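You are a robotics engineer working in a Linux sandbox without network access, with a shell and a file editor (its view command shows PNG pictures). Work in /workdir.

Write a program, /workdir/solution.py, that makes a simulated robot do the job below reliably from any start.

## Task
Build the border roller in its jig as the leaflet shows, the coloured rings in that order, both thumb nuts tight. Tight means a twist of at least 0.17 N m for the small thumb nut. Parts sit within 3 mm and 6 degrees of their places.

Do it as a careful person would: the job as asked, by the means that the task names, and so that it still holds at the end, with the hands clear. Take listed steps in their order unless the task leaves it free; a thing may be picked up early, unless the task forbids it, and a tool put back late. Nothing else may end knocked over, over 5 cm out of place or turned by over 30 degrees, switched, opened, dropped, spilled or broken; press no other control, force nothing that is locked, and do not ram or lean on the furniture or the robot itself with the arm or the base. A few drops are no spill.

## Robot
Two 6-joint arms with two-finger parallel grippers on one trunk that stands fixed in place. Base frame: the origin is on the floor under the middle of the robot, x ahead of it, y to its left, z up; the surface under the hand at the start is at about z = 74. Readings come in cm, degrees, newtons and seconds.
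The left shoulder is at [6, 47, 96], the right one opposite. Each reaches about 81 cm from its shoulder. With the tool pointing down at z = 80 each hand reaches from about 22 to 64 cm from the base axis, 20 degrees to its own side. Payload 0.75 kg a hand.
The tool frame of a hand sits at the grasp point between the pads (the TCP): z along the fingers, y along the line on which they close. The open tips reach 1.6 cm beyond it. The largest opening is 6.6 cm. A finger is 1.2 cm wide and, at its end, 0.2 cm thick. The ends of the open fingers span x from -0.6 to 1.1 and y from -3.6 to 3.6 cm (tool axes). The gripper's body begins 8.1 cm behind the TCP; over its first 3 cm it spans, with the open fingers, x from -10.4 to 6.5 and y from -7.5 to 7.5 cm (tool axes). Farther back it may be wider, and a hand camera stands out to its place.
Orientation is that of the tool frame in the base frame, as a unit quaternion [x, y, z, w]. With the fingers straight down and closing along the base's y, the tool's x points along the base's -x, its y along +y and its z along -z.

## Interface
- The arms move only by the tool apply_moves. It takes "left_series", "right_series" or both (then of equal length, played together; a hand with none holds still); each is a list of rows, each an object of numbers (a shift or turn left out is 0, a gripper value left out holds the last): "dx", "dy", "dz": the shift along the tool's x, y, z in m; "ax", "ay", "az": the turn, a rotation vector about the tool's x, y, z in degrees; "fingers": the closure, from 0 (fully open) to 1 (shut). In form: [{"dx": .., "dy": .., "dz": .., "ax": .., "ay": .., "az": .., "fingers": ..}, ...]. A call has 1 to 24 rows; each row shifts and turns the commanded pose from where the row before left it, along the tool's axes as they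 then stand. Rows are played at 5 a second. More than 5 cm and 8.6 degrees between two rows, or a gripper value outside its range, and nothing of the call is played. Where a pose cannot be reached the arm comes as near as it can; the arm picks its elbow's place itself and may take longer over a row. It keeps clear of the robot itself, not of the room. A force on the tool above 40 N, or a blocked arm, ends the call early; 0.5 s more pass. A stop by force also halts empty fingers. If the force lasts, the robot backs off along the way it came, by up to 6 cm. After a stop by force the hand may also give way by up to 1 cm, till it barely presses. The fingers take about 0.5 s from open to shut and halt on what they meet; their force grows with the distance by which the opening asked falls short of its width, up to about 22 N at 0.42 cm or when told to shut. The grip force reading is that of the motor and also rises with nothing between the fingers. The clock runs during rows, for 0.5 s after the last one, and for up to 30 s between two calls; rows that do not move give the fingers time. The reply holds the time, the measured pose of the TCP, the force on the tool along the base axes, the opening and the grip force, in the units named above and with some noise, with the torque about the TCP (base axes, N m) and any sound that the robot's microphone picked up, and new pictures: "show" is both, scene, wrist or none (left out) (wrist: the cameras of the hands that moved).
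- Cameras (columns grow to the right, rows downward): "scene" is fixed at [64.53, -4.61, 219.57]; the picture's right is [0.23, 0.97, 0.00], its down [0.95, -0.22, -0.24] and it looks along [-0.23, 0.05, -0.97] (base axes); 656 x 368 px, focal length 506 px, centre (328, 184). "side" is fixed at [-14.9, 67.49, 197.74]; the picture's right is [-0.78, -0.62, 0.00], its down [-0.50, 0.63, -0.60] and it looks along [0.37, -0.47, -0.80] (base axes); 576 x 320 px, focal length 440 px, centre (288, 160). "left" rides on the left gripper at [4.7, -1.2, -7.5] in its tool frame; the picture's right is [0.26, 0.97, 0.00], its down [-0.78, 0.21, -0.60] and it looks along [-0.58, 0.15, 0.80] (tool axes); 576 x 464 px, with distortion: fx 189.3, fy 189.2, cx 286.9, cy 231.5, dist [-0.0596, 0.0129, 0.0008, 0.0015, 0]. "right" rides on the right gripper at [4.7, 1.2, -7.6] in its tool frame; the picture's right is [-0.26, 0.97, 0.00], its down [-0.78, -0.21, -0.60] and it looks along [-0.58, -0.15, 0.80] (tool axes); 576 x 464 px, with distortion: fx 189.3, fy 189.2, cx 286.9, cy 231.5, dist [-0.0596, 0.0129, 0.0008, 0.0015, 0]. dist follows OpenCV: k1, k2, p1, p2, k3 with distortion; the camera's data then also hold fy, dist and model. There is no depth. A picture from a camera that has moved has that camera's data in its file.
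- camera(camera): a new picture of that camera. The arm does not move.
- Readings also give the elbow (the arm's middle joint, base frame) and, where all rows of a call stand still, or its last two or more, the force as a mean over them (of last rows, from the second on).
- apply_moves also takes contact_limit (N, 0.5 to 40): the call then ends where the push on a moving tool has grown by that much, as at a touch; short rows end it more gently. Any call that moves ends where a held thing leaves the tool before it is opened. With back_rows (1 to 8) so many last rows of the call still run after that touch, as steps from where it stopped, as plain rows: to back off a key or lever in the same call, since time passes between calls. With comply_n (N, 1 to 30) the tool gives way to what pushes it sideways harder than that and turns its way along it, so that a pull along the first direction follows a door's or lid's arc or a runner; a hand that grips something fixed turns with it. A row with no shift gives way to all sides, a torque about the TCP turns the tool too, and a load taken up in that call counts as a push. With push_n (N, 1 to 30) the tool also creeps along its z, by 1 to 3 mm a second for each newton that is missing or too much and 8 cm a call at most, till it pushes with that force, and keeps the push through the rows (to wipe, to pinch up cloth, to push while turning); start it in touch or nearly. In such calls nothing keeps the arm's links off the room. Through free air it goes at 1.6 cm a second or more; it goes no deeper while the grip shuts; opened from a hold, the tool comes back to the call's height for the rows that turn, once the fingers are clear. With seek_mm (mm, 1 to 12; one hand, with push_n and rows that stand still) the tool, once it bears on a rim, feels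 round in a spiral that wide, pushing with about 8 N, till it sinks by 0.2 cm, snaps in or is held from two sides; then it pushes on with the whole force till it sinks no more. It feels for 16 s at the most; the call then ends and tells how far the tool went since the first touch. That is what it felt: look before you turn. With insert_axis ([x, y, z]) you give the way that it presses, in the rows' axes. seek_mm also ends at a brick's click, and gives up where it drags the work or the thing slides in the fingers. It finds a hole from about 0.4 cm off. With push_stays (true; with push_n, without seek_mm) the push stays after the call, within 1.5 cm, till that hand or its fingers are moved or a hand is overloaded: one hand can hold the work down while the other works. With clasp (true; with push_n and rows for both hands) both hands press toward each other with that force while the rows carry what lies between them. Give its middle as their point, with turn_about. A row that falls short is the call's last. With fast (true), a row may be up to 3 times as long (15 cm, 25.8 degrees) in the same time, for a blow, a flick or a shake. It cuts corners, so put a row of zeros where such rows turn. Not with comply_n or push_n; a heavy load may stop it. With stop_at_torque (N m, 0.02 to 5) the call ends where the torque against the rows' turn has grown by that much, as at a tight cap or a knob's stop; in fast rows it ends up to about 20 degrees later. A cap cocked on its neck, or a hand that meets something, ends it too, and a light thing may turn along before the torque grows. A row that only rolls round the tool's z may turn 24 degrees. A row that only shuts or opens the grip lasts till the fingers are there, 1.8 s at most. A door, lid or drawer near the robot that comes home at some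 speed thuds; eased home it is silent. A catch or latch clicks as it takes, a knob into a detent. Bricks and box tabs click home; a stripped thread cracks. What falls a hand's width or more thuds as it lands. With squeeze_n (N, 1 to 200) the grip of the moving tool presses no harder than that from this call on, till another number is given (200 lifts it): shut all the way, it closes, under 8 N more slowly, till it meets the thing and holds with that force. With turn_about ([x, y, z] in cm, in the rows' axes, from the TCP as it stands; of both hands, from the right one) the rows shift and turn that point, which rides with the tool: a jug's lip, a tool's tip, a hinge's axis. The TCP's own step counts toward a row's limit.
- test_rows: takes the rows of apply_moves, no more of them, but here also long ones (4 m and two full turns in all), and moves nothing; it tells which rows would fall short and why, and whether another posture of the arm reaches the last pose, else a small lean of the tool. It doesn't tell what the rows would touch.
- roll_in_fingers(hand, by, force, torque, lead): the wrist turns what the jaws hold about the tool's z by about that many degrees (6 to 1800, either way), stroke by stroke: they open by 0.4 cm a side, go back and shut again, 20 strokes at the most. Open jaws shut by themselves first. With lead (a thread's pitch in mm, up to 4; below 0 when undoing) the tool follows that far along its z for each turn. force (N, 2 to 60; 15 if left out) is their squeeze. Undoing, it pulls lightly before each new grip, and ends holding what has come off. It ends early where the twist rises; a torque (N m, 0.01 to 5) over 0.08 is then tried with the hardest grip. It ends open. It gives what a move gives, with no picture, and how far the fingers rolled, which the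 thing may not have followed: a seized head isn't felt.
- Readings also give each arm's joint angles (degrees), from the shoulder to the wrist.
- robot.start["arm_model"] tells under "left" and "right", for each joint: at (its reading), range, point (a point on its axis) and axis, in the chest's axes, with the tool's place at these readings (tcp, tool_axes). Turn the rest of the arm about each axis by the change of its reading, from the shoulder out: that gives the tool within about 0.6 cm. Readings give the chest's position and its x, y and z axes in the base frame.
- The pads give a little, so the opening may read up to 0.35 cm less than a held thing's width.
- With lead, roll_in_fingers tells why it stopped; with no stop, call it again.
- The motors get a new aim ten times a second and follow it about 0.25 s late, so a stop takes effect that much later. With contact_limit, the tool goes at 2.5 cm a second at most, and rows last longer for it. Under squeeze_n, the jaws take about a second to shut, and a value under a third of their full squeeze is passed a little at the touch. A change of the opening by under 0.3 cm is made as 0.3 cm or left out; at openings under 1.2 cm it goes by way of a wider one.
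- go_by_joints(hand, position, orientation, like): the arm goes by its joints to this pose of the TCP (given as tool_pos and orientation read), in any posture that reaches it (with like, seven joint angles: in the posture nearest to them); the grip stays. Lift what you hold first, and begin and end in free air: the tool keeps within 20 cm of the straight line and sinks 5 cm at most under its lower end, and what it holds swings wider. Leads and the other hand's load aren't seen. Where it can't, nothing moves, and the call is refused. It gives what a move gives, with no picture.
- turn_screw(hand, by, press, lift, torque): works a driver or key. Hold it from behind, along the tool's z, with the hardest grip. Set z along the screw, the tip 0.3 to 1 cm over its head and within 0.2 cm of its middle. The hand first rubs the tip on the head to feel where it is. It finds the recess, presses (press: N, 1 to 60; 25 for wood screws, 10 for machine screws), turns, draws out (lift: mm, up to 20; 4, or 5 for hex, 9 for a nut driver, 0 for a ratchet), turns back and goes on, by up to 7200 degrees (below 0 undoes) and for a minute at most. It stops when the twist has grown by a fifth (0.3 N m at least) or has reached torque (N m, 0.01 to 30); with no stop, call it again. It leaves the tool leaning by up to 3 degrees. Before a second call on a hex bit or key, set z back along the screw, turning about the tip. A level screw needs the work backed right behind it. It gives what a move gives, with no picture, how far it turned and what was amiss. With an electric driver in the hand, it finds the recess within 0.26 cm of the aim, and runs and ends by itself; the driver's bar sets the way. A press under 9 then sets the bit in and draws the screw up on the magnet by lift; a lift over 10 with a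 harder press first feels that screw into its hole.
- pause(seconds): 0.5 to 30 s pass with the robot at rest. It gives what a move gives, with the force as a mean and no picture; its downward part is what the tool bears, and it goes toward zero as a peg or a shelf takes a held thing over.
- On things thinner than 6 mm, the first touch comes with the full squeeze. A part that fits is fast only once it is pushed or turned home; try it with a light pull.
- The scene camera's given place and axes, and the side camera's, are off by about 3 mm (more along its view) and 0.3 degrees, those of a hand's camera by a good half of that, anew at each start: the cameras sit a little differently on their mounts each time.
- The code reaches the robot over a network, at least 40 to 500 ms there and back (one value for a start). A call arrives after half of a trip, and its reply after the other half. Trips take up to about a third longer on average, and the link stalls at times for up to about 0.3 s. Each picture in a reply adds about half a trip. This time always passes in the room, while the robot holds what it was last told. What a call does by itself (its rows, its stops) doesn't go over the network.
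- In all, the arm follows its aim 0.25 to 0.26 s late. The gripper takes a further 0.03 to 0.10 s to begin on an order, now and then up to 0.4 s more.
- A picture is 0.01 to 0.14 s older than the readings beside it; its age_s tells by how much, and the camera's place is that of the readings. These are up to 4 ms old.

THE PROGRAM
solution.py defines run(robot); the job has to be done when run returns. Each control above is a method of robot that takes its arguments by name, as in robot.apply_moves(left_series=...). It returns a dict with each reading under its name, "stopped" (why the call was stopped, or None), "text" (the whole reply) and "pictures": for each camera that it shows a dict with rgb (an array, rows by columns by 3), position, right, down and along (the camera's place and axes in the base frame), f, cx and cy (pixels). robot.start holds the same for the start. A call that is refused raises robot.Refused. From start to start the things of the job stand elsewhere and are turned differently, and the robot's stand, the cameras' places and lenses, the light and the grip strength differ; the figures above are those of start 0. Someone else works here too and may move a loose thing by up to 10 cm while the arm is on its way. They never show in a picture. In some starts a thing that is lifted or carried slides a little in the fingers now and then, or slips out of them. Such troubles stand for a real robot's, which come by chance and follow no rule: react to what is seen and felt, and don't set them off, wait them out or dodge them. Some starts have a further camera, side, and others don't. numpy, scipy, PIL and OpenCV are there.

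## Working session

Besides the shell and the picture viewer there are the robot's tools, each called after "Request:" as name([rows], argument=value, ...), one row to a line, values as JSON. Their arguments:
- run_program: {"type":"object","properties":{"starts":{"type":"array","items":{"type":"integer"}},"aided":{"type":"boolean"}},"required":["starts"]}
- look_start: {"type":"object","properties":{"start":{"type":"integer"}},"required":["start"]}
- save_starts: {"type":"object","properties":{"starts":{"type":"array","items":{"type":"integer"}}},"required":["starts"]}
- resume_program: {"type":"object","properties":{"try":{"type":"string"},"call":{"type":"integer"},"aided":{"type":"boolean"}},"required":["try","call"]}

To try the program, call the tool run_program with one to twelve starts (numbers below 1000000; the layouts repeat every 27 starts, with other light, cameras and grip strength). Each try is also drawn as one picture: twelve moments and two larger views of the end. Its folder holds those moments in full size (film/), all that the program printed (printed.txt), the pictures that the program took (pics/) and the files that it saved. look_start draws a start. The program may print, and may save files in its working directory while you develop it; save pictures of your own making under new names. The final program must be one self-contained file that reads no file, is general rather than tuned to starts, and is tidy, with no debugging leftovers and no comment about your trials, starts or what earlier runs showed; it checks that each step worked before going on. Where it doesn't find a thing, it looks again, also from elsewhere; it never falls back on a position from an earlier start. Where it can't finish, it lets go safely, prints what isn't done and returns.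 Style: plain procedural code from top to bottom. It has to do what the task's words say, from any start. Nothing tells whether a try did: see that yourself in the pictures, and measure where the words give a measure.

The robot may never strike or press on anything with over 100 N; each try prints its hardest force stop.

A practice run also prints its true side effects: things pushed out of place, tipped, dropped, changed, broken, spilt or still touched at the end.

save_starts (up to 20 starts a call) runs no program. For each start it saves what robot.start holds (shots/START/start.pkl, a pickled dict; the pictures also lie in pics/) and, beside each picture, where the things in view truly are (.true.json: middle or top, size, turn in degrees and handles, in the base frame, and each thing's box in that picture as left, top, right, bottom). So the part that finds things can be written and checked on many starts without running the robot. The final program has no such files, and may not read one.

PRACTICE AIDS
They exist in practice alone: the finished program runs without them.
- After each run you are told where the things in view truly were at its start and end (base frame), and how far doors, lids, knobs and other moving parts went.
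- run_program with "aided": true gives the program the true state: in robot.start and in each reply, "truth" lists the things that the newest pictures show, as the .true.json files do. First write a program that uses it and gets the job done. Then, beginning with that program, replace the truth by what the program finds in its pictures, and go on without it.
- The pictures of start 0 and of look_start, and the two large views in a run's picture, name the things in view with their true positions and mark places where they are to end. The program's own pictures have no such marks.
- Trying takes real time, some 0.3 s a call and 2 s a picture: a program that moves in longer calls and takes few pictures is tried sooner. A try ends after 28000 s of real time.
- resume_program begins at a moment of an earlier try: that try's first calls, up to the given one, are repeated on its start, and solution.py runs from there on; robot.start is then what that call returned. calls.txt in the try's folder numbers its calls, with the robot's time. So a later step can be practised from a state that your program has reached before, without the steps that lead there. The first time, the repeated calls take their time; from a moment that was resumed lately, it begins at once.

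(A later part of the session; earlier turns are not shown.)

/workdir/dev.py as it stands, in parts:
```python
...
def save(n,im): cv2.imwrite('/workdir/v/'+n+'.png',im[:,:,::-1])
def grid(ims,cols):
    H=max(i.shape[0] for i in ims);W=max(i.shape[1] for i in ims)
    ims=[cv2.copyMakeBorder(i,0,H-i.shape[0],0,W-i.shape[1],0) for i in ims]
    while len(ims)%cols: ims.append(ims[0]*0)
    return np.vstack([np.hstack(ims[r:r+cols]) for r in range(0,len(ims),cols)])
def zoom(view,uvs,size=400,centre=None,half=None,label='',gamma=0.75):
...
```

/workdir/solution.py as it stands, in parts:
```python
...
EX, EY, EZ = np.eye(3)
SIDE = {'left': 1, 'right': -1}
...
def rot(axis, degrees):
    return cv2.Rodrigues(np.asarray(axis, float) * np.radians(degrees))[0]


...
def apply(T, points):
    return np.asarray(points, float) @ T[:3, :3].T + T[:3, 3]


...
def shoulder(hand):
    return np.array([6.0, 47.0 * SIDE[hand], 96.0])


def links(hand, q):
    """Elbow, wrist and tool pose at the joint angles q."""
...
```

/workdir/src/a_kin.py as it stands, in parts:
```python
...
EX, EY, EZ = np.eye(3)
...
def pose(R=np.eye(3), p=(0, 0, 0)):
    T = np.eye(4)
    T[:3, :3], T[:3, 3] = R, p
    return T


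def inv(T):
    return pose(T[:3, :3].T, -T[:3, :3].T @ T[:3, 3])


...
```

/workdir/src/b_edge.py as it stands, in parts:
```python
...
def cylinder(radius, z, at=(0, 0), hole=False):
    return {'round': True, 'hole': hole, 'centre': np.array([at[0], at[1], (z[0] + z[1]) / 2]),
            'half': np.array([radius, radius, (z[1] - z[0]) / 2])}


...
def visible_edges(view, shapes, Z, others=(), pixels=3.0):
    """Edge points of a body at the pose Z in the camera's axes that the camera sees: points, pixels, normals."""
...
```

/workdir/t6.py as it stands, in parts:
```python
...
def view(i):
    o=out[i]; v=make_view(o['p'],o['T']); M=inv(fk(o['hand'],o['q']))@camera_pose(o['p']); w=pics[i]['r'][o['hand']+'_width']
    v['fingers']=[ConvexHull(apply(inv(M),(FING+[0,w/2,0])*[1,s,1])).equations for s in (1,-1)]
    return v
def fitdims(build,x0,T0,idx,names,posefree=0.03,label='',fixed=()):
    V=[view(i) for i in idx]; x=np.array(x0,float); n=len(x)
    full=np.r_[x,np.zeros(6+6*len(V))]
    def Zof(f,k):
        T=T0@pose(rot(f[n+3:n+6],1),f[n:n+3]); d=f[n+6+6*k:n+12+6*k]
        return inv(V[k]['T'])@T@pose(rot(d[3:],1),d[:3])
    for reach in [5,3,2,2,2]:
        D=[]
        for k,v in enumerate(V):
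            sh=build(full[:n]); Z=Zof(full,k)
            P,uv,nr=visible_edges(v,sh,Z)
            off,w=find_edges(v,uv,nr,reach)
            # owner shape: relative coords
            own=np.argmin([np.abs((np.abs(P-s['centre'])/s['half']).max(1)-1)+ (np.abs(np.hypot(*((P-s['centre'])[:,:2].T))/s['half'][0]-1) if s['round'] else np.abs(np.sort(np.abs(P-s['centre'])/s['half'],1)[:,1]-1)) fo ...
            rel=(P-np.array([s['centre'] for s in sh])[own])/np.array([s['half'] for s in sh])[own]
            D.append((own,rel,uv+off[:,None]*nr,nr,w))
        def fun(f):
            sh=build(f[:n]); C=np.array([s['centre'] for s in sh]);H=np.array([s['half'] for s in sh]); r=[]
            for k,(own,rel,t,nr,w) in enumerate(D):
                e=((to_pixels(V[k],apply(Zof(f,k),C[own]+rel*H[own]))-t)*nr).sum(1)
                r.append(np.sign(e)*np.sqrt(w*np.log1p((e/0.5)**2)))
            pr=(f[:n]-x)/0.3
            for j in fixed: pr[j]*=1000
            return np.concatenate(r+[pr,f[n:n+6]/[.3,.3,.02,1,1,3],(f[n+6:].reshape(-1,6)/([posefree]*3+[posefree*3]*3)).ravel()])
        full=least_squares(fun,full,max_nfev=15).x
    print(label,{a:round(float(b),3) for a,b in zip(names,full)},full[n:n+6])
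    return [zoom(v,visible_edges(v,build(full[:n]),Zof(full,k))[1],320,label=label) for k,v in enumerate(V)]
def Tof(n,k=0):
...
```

View /workdir/v/a.png

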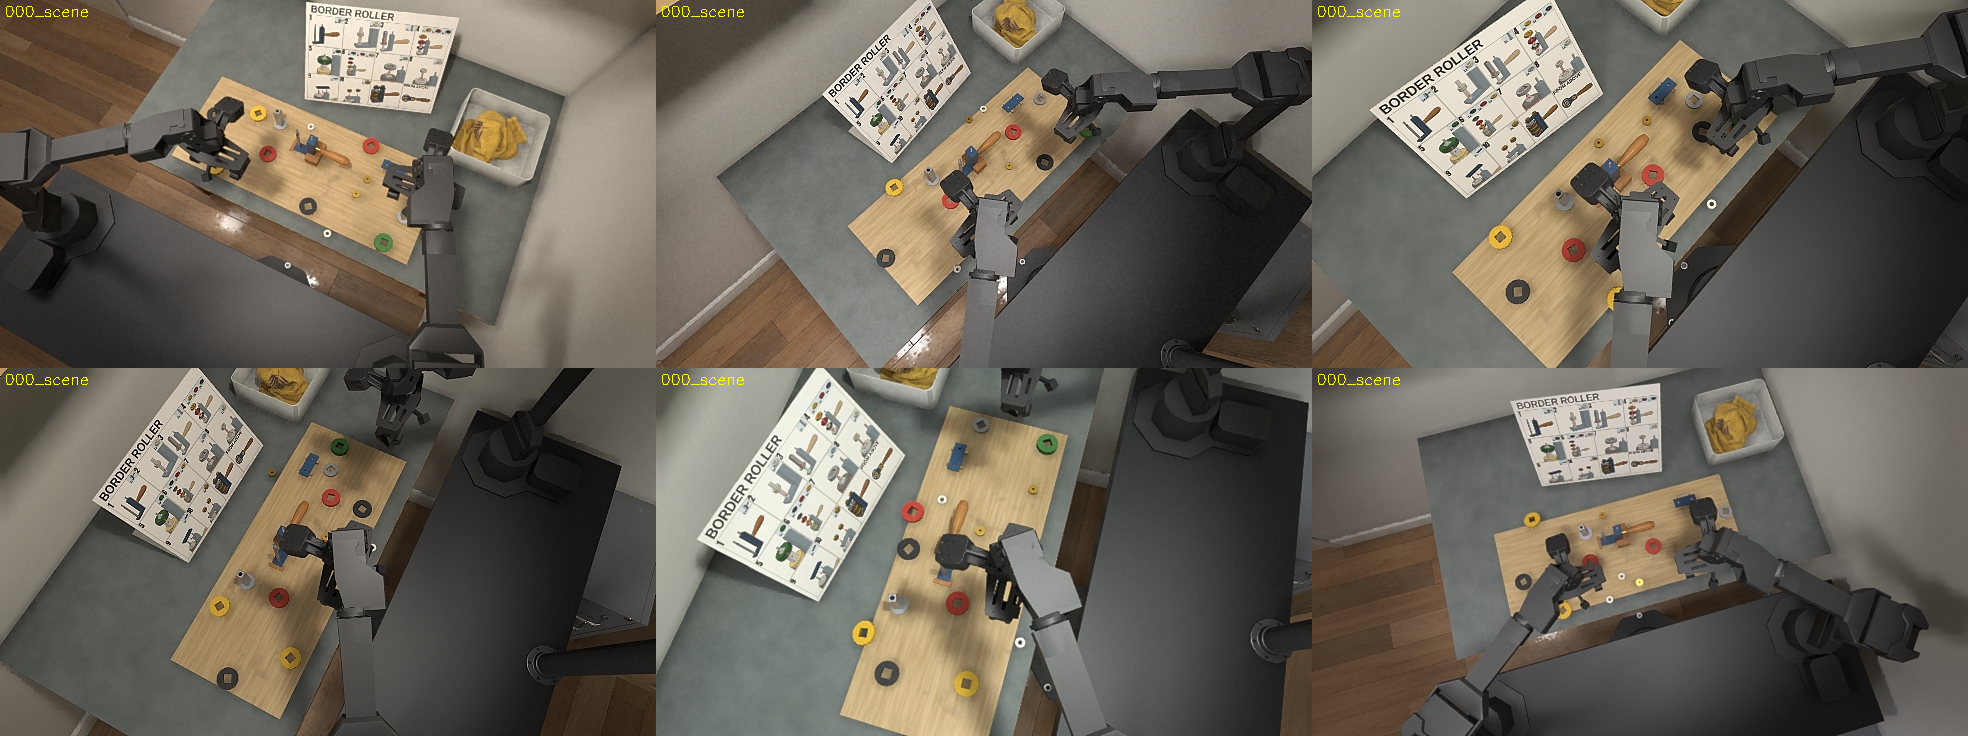

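```bash
cd /workdir; cat > t9.py <<'EOF'
exec(open('dev.py').read())
tr,log=pickle.load(open('runs/009_start0/log.pkl','rb'))
def axes(h,q):
    s=SIDE[h]; e,w,T=links(h,q)
    R0=rot(EZ,-s*q[0]); R2=R0@rot(EY,q[1]+q[2]); R3=R2@rot(EZ,-s*q[3])
    return np.array([-s*EZ,R0[:,1],R0[:,1],-s*R2[:,2],R3[:,1],-s*T[:3,2]]),np.array([shoulder(h),shoulder(h),e,w,w,w])
def tq(h,q):
    e,w,T=links(h,q); A,O=axes(h,q); s=shoulder(h)
    pts=[(0.7*e+0.3*s,1),((e+w)/2,2),(w,3),(apply(T,[0,0,-12]),5),(apply(T,[-6,0,-10]),5)]
    return np.array([[np.cross(p-O[j],-EZ)@A[j]*(j<=k) for p,k in pts] for j in range(6)])/30
for h in SIDE:
  D=[e for e in log if e['hand']==h and 'qc' in e]
  for j in range(6):
    X=[];Y=[]
    for e in D:
        d=np.sign(e['q'][j]-e['q0'][j])
        if abs(e['dq'][j])<0.3 or np.sign(e['dq'][j])!=d or abs(e['q'][j]-e['q0'][j])<1: continue
        g=tq(h,e['q'])[j]@[1.0,0.7,0.3,0.7,0.15]
        X.append([1,d,g,d*abs(g)]);Y.append(e['q'][j]-e['qc'][j])
    X=np.array(X);Y=np.array(Y); c=np.linalg.solve(X.T@X+1e-3*np.eye(4),X.T@Y)
    print(h,j,len(Y),c.round(3),'g range',X[:,2].min().round(2),X[:,2].max().round(2),'rms',(Y-X@c).std().round(3))
EOF
python t9.py; cat runs/008_start0/solution.py | sed -n '/^def run/,$p' | head -70; head -c 2500 runs/008_start0/printed.txt
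```

```text
left 0 13 [-0.01 -0.04  0.    0.  ] g range 0.0 0.0 rms 0.097
left 1 24 [ 0.34  0.14  0.28 -0.35] g range 1.54 3.68 rms 0.239
left 2 25 [ 0.2   0.35  0.17 -0.65] g range 0.99 1.57 rms 0.335
left 3 8 [ 0.16 -0.16  1.97 -0.49] g range -0.1 0.09 rms 0.24
left 4 26 [-0.07 -0.09 -0.29 -2.35] g range 0.02 0.14 rms 0.254
left 5 11 [ 0.28 -0.62 -0.79  0.69] g range -0.0 0.0 rms 1.09
right 0 9 [-0.01 -0.08  0.    0.  ] g range 0.0 0.0 rms 0.146
right 1 25 [ 0.8  -0.3   0.13 -0.16] g range 1.69 3.8 rms 0.217
right 2 27 [ 0.19 -1.03  0.17  0.44] g range 1.11 1.56 rms 0.312
right 3 4 [ 0.34 -0.36 -0.08 -0.13] g range 0.0 0.08 rms 0.09
right 4 25 [-0.2  -0.18  4.91  1.74] g range 0.02 0.12 rms 0.229
right 5 4 [-0.15 -0.23  0.1  -0.08] g range -0.0 0.0 rms 0.21
def run(robot):
    log = []
    C = {}
    Q = {}
    def sync(h, T):
        r = robot.go_by_joints(hand=h, position=list(T[:3, 3]), orientation=list(Rotation.from_matrix(T[:3, :3]).as_quat()))
        C[h] = T
        Q[h] = read_joints(h, r)
    def go(h, T, show=None, tag='', fingers=None):
        q0, q1 = ik(h, C[h]), ik(h, T)
        if q1 is None or np.any(q1 < JOINT_LOW) or np.any(q1 > JOINT_HIGH):
            print('skip', tag, q1); return
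        T0 = C[h]
        rv = rotvec(T0[:3, :3].T @ T[:3, :3])
        n = int(max(1, np.ceil(np.linalg.norm(T[:3, 3] - T0[:3, 3]) / 3.0), np.ceil(np.linalg.norm(rv) / 7)))
        rows = []
        for k in range(1, n + 1):
            N = pose(T0[:3, :3] @ rot(rv, k / n), T0[:3, 3] + (T[:3, 3] - T0[:3, 3]) * k / n)
            D = inv(C[h]) @ N
            row = dict(zip(['dx', 'dy', 'dz', 'ax', 'ay', 'az'], list(D[:3, 3] / 100) + list(rotvec(D[:3, :3]))))
            if fingers is not None: row['fingers'] = fingers
            rows.append(row)
            qprev = ik(h, C[h])
            C[h] = N
        rows += [{'dx': 0.0}] * (1 if fingers is None else 4)
        while rows:
            part, rows = rows[:24], rows[24:]
            kw = {h + '_series': part}
            if show and not rows: kw['show'] = show
            r = robot.apply_moves(**kw)
        log.append(dict(tag=tag, hand=h, qc=q1, dq=q1 - qprev, q0=Q[h], q=read_joints(h, r), r=r))
        Q[h] = log[-1]['q']
        if r['stopped']: print(tag, r['stopped'])
    def shot(h, tag):
        r = robot.camera(camera=h)
        log.append(dict(tag=tag, hand=h, q=read_joints(h, r) if h in SIDE else None, r=r))
    tr = robot.start['truth']
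    tr = tr['things'] if isinstance(tr, dict) else tr
    at = lambda n, k=0: np.array([t for t in tr if n in t['name']][k]['centre'])
    ax = at('frame') * [1, 1, 0] + [0, 7.0, 88.2]
    P = lambda p, hd, ln: pose(leaning(hd, ln), p)
    sync('right', P([34, -28, 104], 30, 10))
    sync('left', P([34, 20, 104], -30, 10))
    L, R = 'left', 'right'
    go(L, P([40, 22, 96], -30, 0), 'both', 'ov')
    go(L, P([36, 8, 96], -10, 0), 'wrist', 'ov')
    go(L, P([42, 12, 96], -80, 10), 'wrist', 'ov')
    go(L, P(ax + [0, 0, 6], -45, 30), 'wrist', 'fr')
    go(L, P(ax + [0, 0, 3], -45, 30), 'wrist', 'fr')
    go(L, P(ax + [0, 0, 3], -10, 30), 'wrist', 'fr')
    go(L, P(ax + [0, 0, 3], -85, 30), 'wrist', 'fr')
    go(L, P(ax + [0, 0, 3], -45, 30), None, 'fr')
    go(R, P(ax + [-9, -9, 3], 30, 35), 'wrist', 'obs')
    go(R, P(ax + [-7, -8, 6], 45, 20), 'wrist', 'obs')
    go(L, P(ax + [-3, 3, 6], -45, 30), None, 'fr', fingers=0.6)
    shot(R, 'obs'); shot(L, 'fing')
    go(L, P(ax + [-3, 3, 6], -45, 30), 'wrist', 'fing', fingers=1.0)
    shot(R, 'obs')
    go(L, P(ax + [-3, 3, 6], -90, 0), None, 'fr', fingers=0.0)
    shot(R, 'obs')
    go(R, P([34, -20, 100], 30, 10), 'wrist', 'ov')
    c = at('core')
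    go(L, P(c + [0, 0, 16], -35, 10), None, 'core')
    go(L, P(c + [1, -1, 8], -35, 0), 'wrist', 'core')
    go(L, P(c + [0, 0, 8], -35, 30), 'wrist', 'core')
    go(L, P(c + [0, 0, 16], -35, 10), None, 'core')
    for n, k in [('red', 1), ('yellow', 0), ('black', 0), ('bush', 0)]:
        c = at(n, k)
        hd = np.degrees(np.arctan2(c[1] - 47, c[0] - 6))
        go(L, P(c + [0, 0, 17], hd, 0), None, n)
Traceback (most recent call last):
  File "solution.py", line 162, in run
    shot(R, 'obs'); shot(L, 'fing')
    ~~~~^^^^^^^^^^
  File "solution.py", line 142, in shot
    log.append(dict(tag=tag, hand=h, q=read_joints(h, r) if h in SIDE else None, r=r))
                                       ~~~~~~~~~~~^^^^^^
  File "solution.py", line 95, in read_joints
    q0 = np.delete(np.array(reply[hand + '_joint angles'], float), 2)
                            ~~~~~^^^^^^^^^^^^^^^^^^^^^^^^
KeyError: 'right_joint angles'
```

```bash
cd /workdir; cat runs/007_start1/solution.py | sed -n '/^def run/,$p' | head -60; cut -c1-170 runs/007_start1/printed.txt | head -90
```

```text
def run(robot):
    log = []
    h = 'left'
    S = {}
    def goq(qs, tag='', still=0, **kw):
        rows = []
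        for q in qs:
            p, R = fk(h, q)
            p0, R0 = S['c']
            d = R0.T @ (p - p0) / 100
            a = np.degrees(Rot.from_matrix(R0.T @ R).as_rotvec())
            rows.append(dict(dx=d[0], dy=d[1], dz=d[2], ax=a[0], ay=a[1], az=a[2]))
            S['c'] = (p, R)
        r = robot.apply_moves(left_series=rows + [{'dx': 0.0}] * still, **kw)
        r.pop('pictures', None)
        log.append((tag, np.array(q), joints(h, r), r))
        return r
    R = rot(Z, -45) @ rot(Y, 150)
    p = np.array([48, 5, 95.0])
    robot.apply_moves(right_series=[dict(dy=-0.04)] * 4)
    r = robot.go_by_joints(hand=h, position=list(p), orientation=list(Rot.from_matrix(R).as_quat()))
    S['c'] = (p, R)
    q0 = ik(h, p, R)
    w = np.array([1, 3, 2, 2, 2, 2.0])
    for v in list(np.arange(1, 17) * 0.05) + list(np.arange(15, -9, -1) * 0.05):
        goq([q0 + w * v], 'fine', still=1)
    v = -0.4
    for v1 in [0, 0.4, 0.8, 1.2, 0.8, 0.4, 0, -0.4, -0.8]:
        goq([q0 + w * (v + (v1 - v) * k / 8) for k in range(1, 9)], 'slow', still=1)
        v = v1
    for v1 in [-0.4, 0, 0.4, 0.8, 1.2, 0.8, 0.4, 0, -0.4, -0.8]:
        goq([q0 + w * v1], 'quick', still=2)
    for k in range(6):
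        goq([q0 + w * v1], 'rest', still=4)
    pickle.dump((q0, log), open('log.pkl', 'wb'))
```

```bash
cd /workdir; python - <<'EOF'
import pickle,numpy as np
np.set_printoptions(linewidth=200,suppress=True,precision=2)
q0,log=pickle.load(open('runs/007_start1/log.pkl','rb'))
print(q0)
w = np.array([1, 3, 2, 2, 2, 2.0])
for tag,qc,q,r in log:
    print(tag[:2],'%.2f'%((qc-q0)/w)[0],' '.join('%.2f'%x for x in q-q0),'|',' '.join('%.0f'%x for x in r['left_force']))
EOF
```

```text
[45.   30.   72.89  0.   47.11  0.  ]
fi 0.05 0.09 0.53 0.12 0.00 0.38 0.19 | 1 -1 3
fi 0.10 0.13 0.77 0.24 0.11 0.31 0.20 | -1 0 2
fi 0.15 0.10 0.83 0.59 0.23 0.30 0.21 | 2 -2 2
fi 0.20 0.13 1.00 0.67 0.20 0.35 0.20 | -1 0 1
fi 0.25 0.18 1.34 0.66 0.21 0.39 0.32 | -3 2 1
fi 0.30 0.19 1.51 0.74 0.80 0.81 0.30 | -2 3 0
fi 0.35 0.20 1.67 0.67 0.81 1.01 0.31 | -2 2 1
fi 0.40 0.27 1.76 0.83 0.82 0.88 0.51 | -1 1 1
fi 0.45 0.34 1.85 1.05 0.80 0.91 0.59 | -2 2 1
fi 0.50 0.36 1.88 1.19 0.79 0.91 0.60 | 2 -1 2
fi 0.55 0.44 2.00 1.27 0.95 0.90 1.12 | -1 1 1
fi 0.60 0.64 2.21 1.31 0.83 1.25 1.41 | -0 0 1
fi 0.65 0.66 2.27 1.58 0.80 1.21 1.42 | 2 -1 2
fi 0.70 0.64 2.49 1.62 1.41 1.30 1.41 | -1 2 2
fi 0.75 0.64 2.50 1.72 1.41 1.28 1.41 | 1 -1 2
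fi 0.80 0.71 2.83 1.72 1.44 1.60 1.61 | 0 0 1
fi 0.75 0.70 2.87 1.72 1.44 1.77 1.62 | -2 3 0
fi 0.70 0.69 2.88 1.71 1.41 1.65 1.59 | -0 1 0
fi 0.65 0.69 2.87 1.71 1.42 1.66 1.61 | -3 3 -1
fi 0.60 0.69 2.88 1.71 1.11 1.16 1.09 | 4 -3 0
fi 0.55 0.68 2.87 1.70 1.11 1.16 1.09 | -1 -1 -1
fi 0.50 0.68 2.88 1.64 0.91 1.27 1.10 | 1 -0 -1
fi 0.45 0.65 2.85 1.64 0.91 1.01 1.02 | 3 -2 -0
fi 0.40 0.57 2.87 1.61 0.89 0.95 0.90 | 1 -2 -1
fi 0.35 0.45 2.83 1.18 0.88 1.14 0.71 | -0 -2 -3
fi 0.30 0.42 2.78 1.18 0.32 1.09 0.70 | 2 -2 -2
fi 0.25 0.42 2.75 1.14 0.32 0.90 0.70 | 2 -2 -2
fi 0.20 0.31 2.71 1.11 0.40 0.69 0.51 | 2 -3 -4
fi 0.15 0.28 2.41 0.99 0.22 0.61 0.40 | 4 -5 -2
fi 0.10 0.20 2.38 0.90 0.32 0.59 0.21 | 2 -2 -3
fi 0.05 0.19 2.34 0.85 0.01 0.56 0.21 | 1 -0 -4
fi 0.00 0.18 2.00 0.80 -0.11 0.00 0.21 | 2 -2 -2
fi -0.05 0.19 1.97 0.46 -0.11 0.22 0.21 | -1 0 -4
fi -0.10 0.06 1.94 0.44 -0.38 0.11 -0.09 | 3 -2 -3
fi -0.15 0.01 1.90 0.26 -0.29 0.11 -0.19 | -0 -1 -3
fi -0.20 -0.02 1.47 0.24 -0.39 -0.46 -0.27 | 5 -5 -1
fi -0.25 -0.10 1.42 0.22 -0.37 -0.31 -0.39 | 0 -2 -3
fi -0.30 -0.13 1.37 0.10 -0.68 -0.28 -0.39 | 1 0 -4
fi -0.35 -0.10 1.28 -0.22 -0.91 -0.23 -0.39 | 2 -2 -3
fi -0.40 -0.22 0.74 -0.29 -0.90 -0.85 -0.69 | 7 -6 -1
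sl 0.00 -0.03 0.65 0.25 -0.25 0.01 -0.29 | 0 1 0
sl 0.40 0.19 1.45 1.41 0.82 0.48 0.52 | -2 -0 1
sl 0.80 0.67 2.93 1.93 1.44 1.69 1.72 | -4 4 1
sl 1.20 0.93 4.02 2.41 2.51 2.71 2.10 | -0 2 2
sl 0.80 0.97 4.00 2.28 1.39 2.08 2.00 | -2 2 -2
sl 0.40 0.51 3.55 1.20 0.69 1.29 1.10 | 2 -2 -2
sl 0.00 0.21 2.19 0.73 -0.00 0.37 0.21 | 3 -3 -3
sl -0.40 -0.22 1.10 -0.17 -0.50 -0.50 -0.88 | 3 -3 -2
sl -0.80 -0.70 -0.23 -0.68 -1.57 -1.21 -1.58 | 0 -1 -3
qu -0.40 -0.50 -0.25 -0.71 -0.91 -0.90 -0.88 | -0 0 1
qu 0.00 0.02 0.54 0.01 -0.19 -0.30 0.20 | 0 -0 2
qu 0.40 0.29 1.97 0.34 0.68 1.09 0.82 | -1 1 1
qu 0.80 0.86 3.01 1.37 1.31 1.64 1.89 | -1 1 1
qu 1.20 1.27 4.11 2.22 2.20 2.38 2.72 | -0 0 2
qu 0.80 1.07 4.16 1.61 1.39 2.48 2.31 | -2 2 -2
qu 0.40 0.55 3.36 1.45 0.92 1.17 0.82 | 2 -1 -2
qu 0.00 0.22 2.18 0.29 0.21 0.46 0.21 | 4 -3 -2
qu -0.40 -0.21 1.03 -0.33 -0.68 -0.62 -0.69 | 2 -3 -3
qu -0.80 -0.72 0.17 -1.64 -1.29 -0.80 -1.62 | 1 -2 -3
re -0.80 -0.74 0.09 -1.67 -1.28 -0.81 -1.61 | 2 -2 -2
re -0.80 -0.70 0.05 -1.72 -1.33 -0.86 -1.60 | 2 -2 -2
re -0.80 -0.68 0.01 -1.78 -1.39 -0.82 -1.58 | 2 -2 -2
re -0.80 -0.70 -0.02 -1.81 -1.41 -0.92 -1.59 | 3 -4 -3
re -0.80 -0.72 -0.09 -1.81 -1.42 -0.87 -1.59 | 2 -2 -2
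re -0.80 -0.71 -0.14 -1.81 -1.37 -0.91 -1.60 | 2 -2 -1
```

```bash
cd /workdir; cat > t10.py <<'EOF'
exec(open('t6.py').read().split("ims=[]\nif")[0])
ims=[]
for i,c,h in [(4,(290,110),100),(5,(230,100),100),(6,(290,100),110),(7,(310,170),80)]:
    ims.append(zoom(view(i),[np.zeros((0,2))+1],640,np.array(c),h,i))
ims.append(zoom(view(4),[np.zeros((0,2))+1],640,np.array((290,215)),100,4))
i=[k for k,o in enumerate(out) if o['tag']=='fing']; print(i)
ims.append(zoom(view(i[0]),[np.zeros((0,2))+1],640,np.array((290,215)),70,4))
save('a',grid(ims,3))
EOF
python t10.py
```

```text
[10, 11]
```

View /workdir/v/a.png

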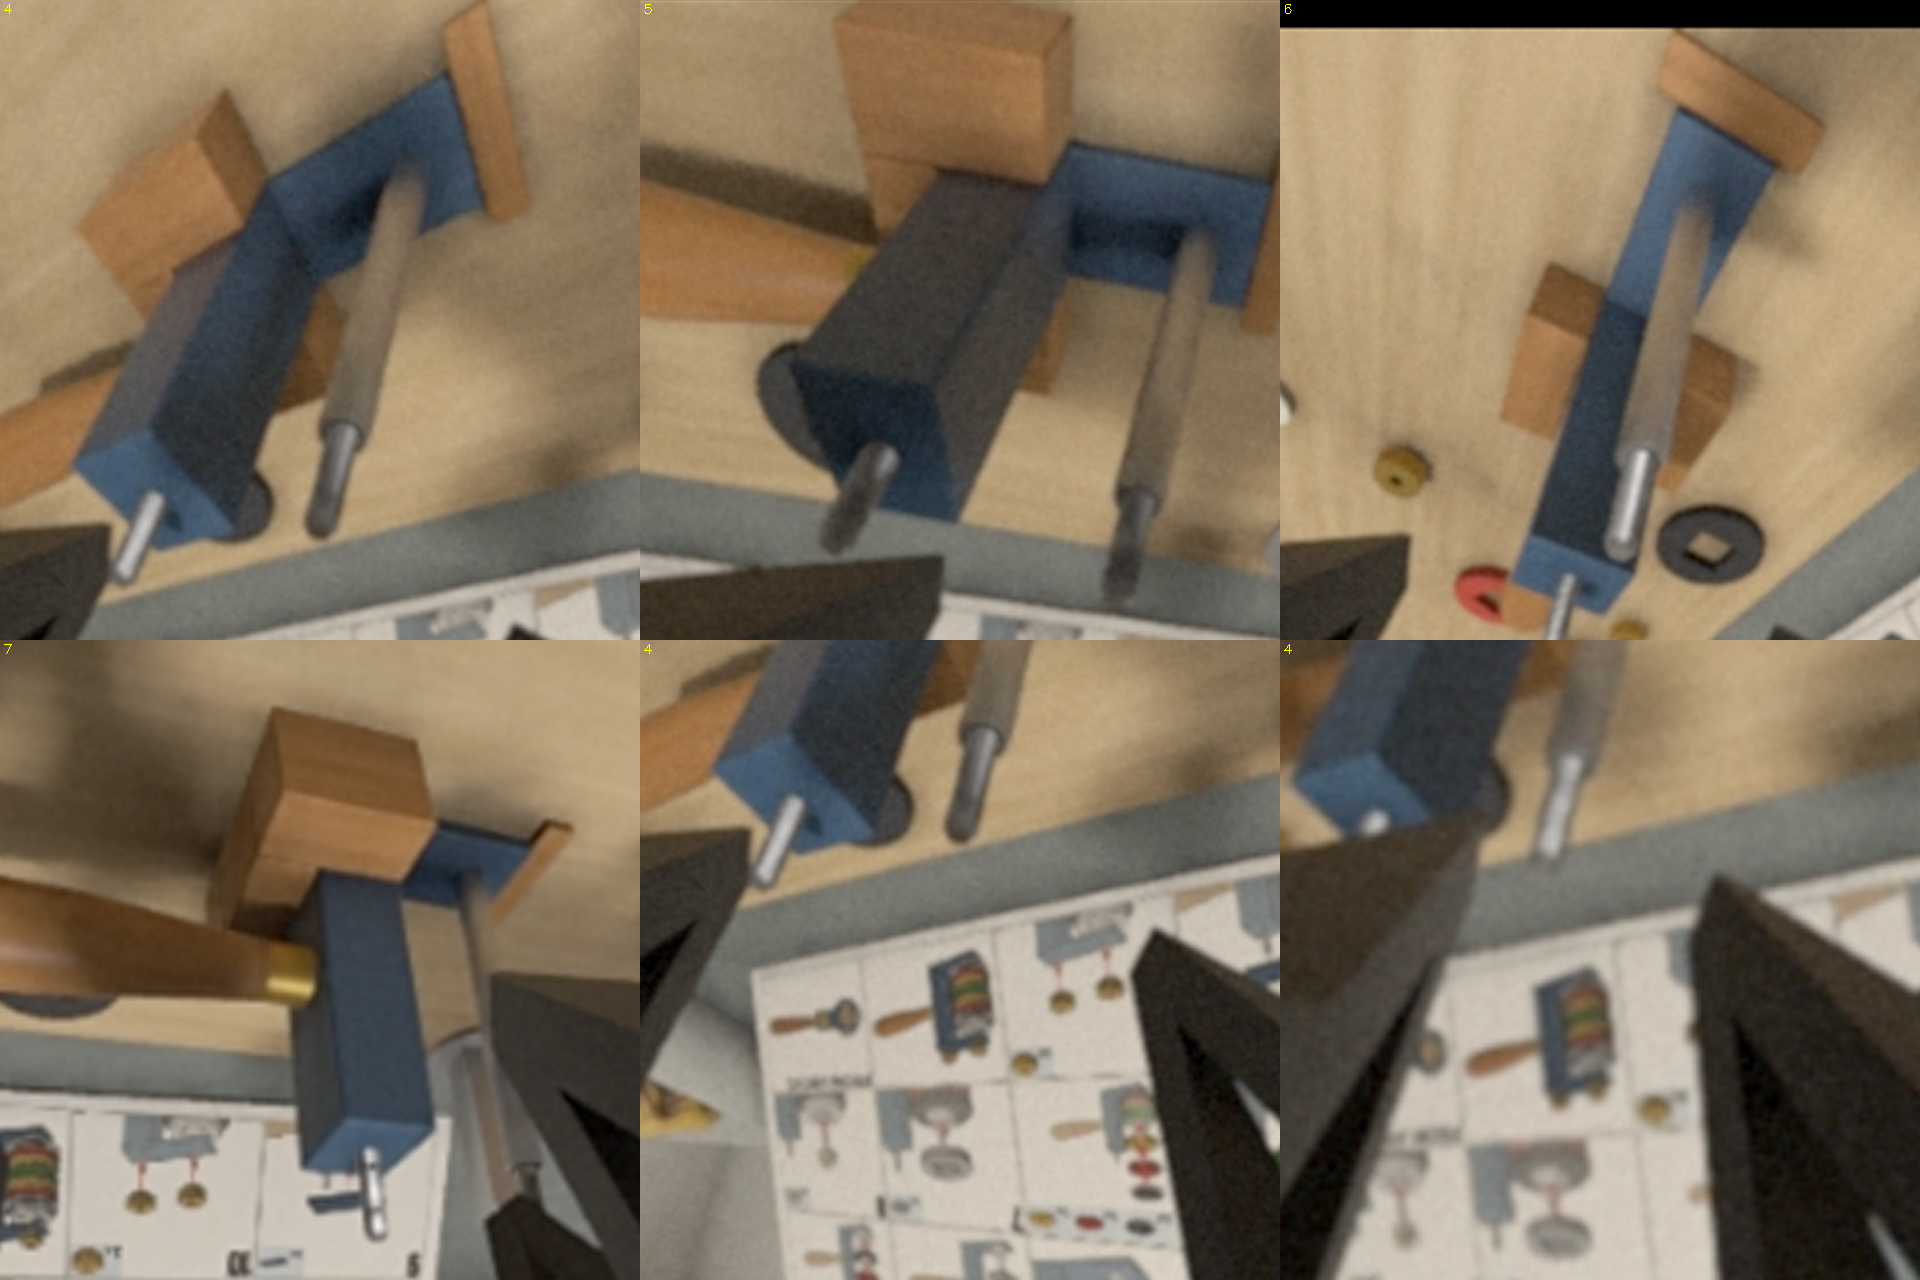

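```bash
cd /workdir; cat > t10.py <<'EOF'
src=open('t6.py').read().split("ims=[]\nif")[0]
src=src.replace("P,uv,nr=visible_edges(v,sh,Z)","P,uv,nr=visible_edges(v,sh,Z,[(s,inv(v['T'])@T) for s,T in OTH])").replace("visible_edges(v,build(full[:n]),Zof(full,k))[1],320","visible_edges(v,build(full[:n]),Zof(full,k),[(s,inv(v['T'])@T) for s,T in OTH])[1],480")
exec(src)
jig=lambda x:[box((x[0],x[1]),(x[2],x[3]),(0,x[4])),box((-x[1],-x[0]),(x[2],x[3]),(0,x[4])),box((-x[0],x[0]),(x[2],x[5]),(0,x[4])),box((-x[6],x[6]),(x[7],x[8]),(0,x[9]))]
frame=lambda x:[box((-x[0],x[0]),(x[1],x[2]),(0,x[3])),box((-x[0],x[0]),(x[2],x[4]),(0,x[5])),cylinder(x[6],(x[5],x[10])),cylinder(x[7],(x[10],x[8])),cylinder(x[7],(x[3],x[8]),(0,x[9]))]
j0=[1.55,3.6,-7.55,-3.35,3.2,-5.9,2.15,1.75,2.75,0.6]; TJ=pose(p=[44.5,8,74.9])
f0=[1.5,-5.7,-3.5,10.8,1.5,.6,.5,.3,13.1,-4.6,10.8]; TF=pose(rot(EX,1.6),[44.5,8.15,75.0])
hd=[box((-1,1),(-17,-5.9),(4.8,6.8))]
OTH=[(jig(j0),TJ),(hd,TF)]
ims=fitdims(frame,f0,TF,[3,4,5,6,7,10],['hx','p0','p1','H','end','base','rod','thr','top','stud','sh'],0.05,'frame')[1:5]
OTH=[(frame(f0)+hd,TF)]
ims+=fitdims(jig,j0,TJ,[3,4,5,6,7,8,10],['a','b','y0','y1','h','back','ex','e0','e1','eh'],0.05,'jig')[1:5]
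save('a',grid(ims,4))
EOF
python t10.py
```

```text
frame {'hx': 1.527, 'p0': -6.027, 'p1': -3.672, 'H': 10.629, 'end': 1.614, 'base': 0.075, 'rod': 0.508, 'thr': 0.294, 'top': 12.917, 'stud': -4.843, 'sh': 10.84} [ 0.06 -0.06  0.03 -0.38 -0.17  0.3 ]
jig {'a': 1.539, 'b': 3.565, 'y0': -7.593, 'y1': -3.429, 'h': 3.161, 'back': -5.899, 'ex': 2.189, 'e0': 1.78, 'e1': 2.783, 'eh': 0.511} [-0.02 -0.04  0.02 -0.28 -0.55 -0.03]
```

View /workdir/v/a.png

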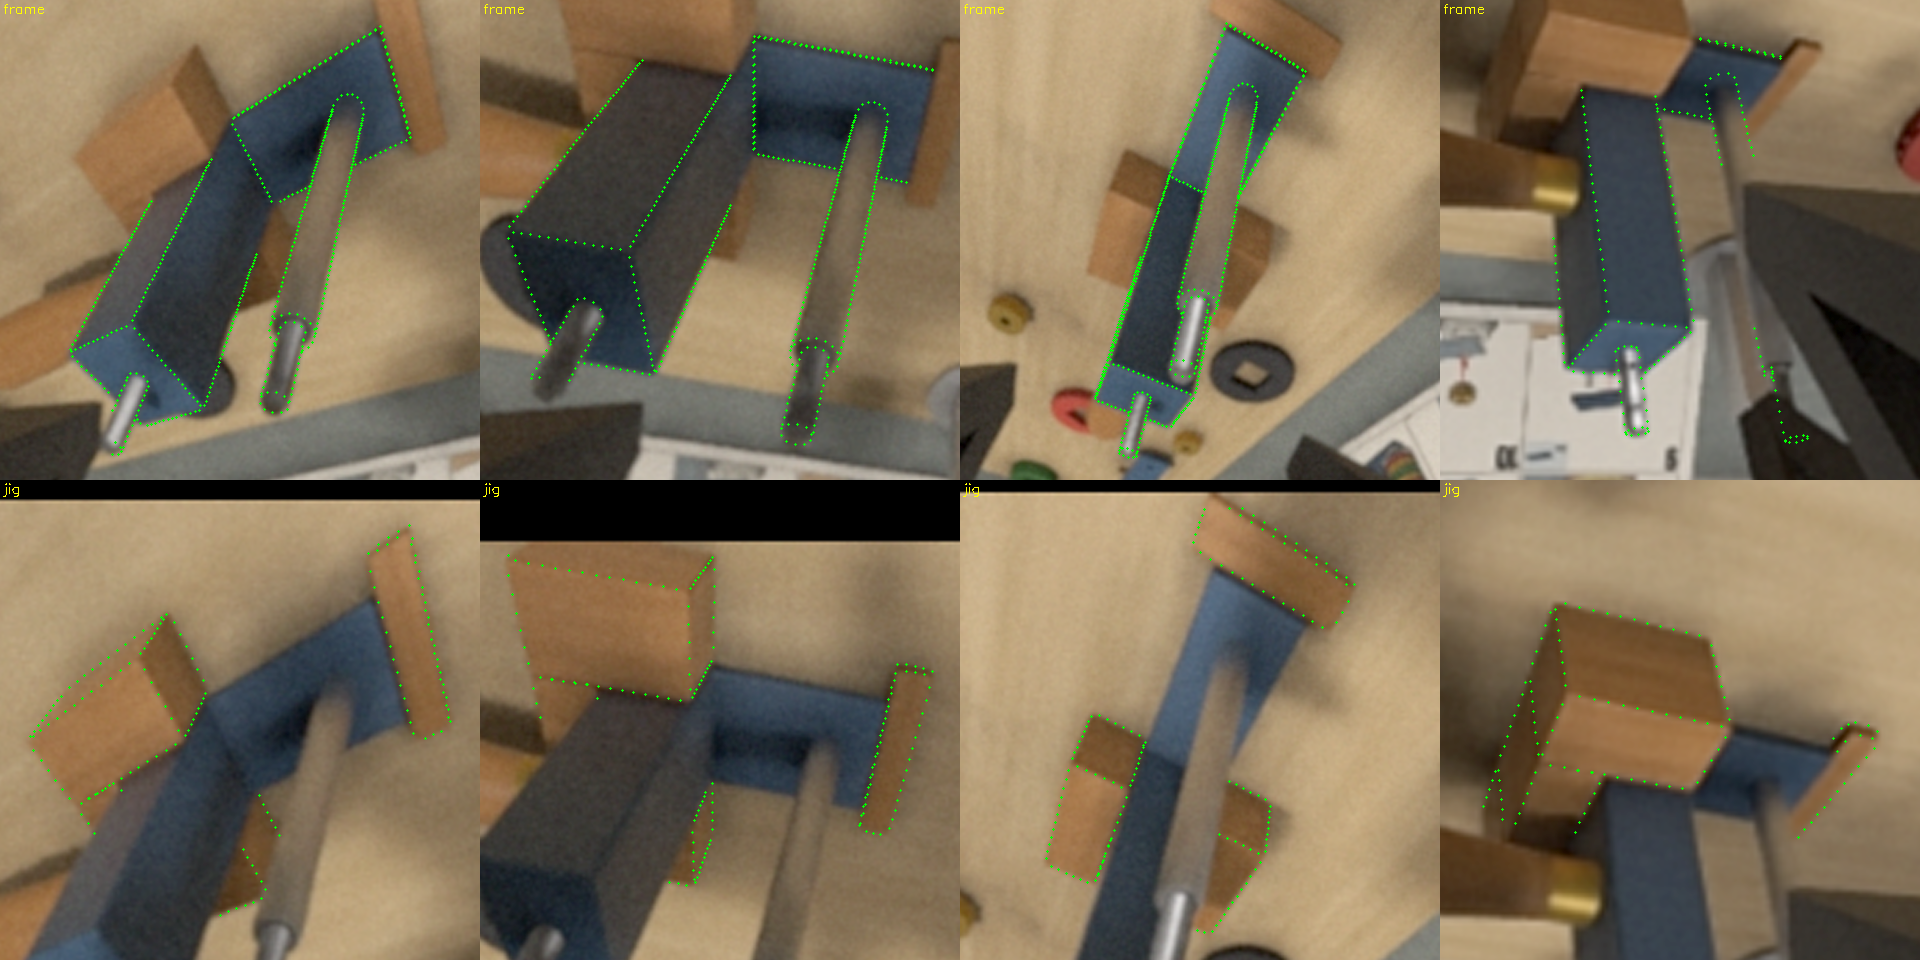

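```bash
cd /workdir; python - <<'EOF'
import json,numpy as np
for s in range(27):
    tr=json.load(open(f'shots/{s}/pics/000_scene.true.json'))['things']
    b=np.array([t for t in tr if 'board' in t['name']][0]['centre'])
    o=[]
    for t in tr:
        d=np.array(t['centre'])-b
        if 'frame' in t['name'] or 'board' in t['name']: continue
        if t['tilt']>1 or abs(d[0])>15.5 or abs(d[1])>39.5: o.append('%s(%.1f,%.1f,z%.1f,t%d)'%(t['name'].split()[0 if 'ring' in t['name'] else -1],d[0],d[1],t['centre'][2],t['tilt']))
    print(s,b[:2].astype(int),len(tr),' '.join(o))
EOF
```

```text
0 [41  4] 16 
1 [46 -1] 16 yellow(-16.3,21.0,z75.3,t18) nut(17.8,-9.0,z74.7,t0)
2 [41  4] 16 red(17.1,-14.6,z75.1,t14)
3 [51 -1] 16 bush(-17.5,-15.4,z74.4,t0)
4 [51 -1] 16 bush(-16.4,25.1,z75.0,t44)
5 [46 -1] 16 bush(-17.9,-3.0,z74.4,t0)
6 [46 -1] 16 
7 [46 -1] 16 bush(-17.7,-1.1,z74.4,t0)
8 [46 -1] 16 bush(-17.2,-4.6,z74.4,t0)
9 [46  4] 16 bush(-18.0,-11.9,z74.4,t0) yellow(-16.3,18.9,z75.3,t18)
10 [46  4] 16 yellow(-15.9,23.4,z75.4,t0) yellow(17.2,20.5,z75.1,t13)
11 [46 -1] 16 bush(-17.8,7.9,z74.4,t0)
12 [46 -1] 16 bush(-17.9,29.6,z74.4,t0) yellow(16.7,22.6,z75.2,t15) black(15.7,-5.1,z75.3,t0)
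13 [46 -1] 16 bush(-18.0,-10.7,z74.4,t0) nut(18.4,-18.8,z74.7,t0)
14 [41  4] 16 nut(18.0,-8.5,z74.7,t0)
15 [41 -6] 16 disc(17.2,-31.9,z75.0,t15) nut(17.9,-12.4,z74.7,t0)
16 [46 -1] 16 bush(-17.8,7.6,z74.4,t0)
17 [46 -1] 16 bush(-17.5,2.1,z74.4,t0) yellow(-15.6,22.6,z75.4,t0) disc(17.3,-31.4,z75.0,t15) nut(17.4,-10.6,z74.7,t0)
18 [41  4] 16 
19 [46  4] 16 bush(-17.8,10.4,z74.4,t0) red(16.4,-13.0,z75.3,t17)
20 [46 -1] 16 bush(-17.5,14.5,z74.4,t0) red(15.6,-8.5,z75.4,t0) yellow(16.8,22.2,z75.2,t15)
21 [46 -1] 16 bush(-15.9,5.6,z75.3,t0) yellow(-15.7,22.4,z75.4,t0)
22 [51 -1] 16 bush(-2.7,39.7,z75.3,t0)
23 [46  4] 16 green(17.7,-30.5,z75.4,t12)
24 [46 -1] 16 
25 [46 -1] 16 bush(-15.7,7.7,z75.3,t0) yellow(17.3,26.2,z75.1,t13)
26 [46 -1] 16 red(16.3,-5.1,z75.3,t18)
```

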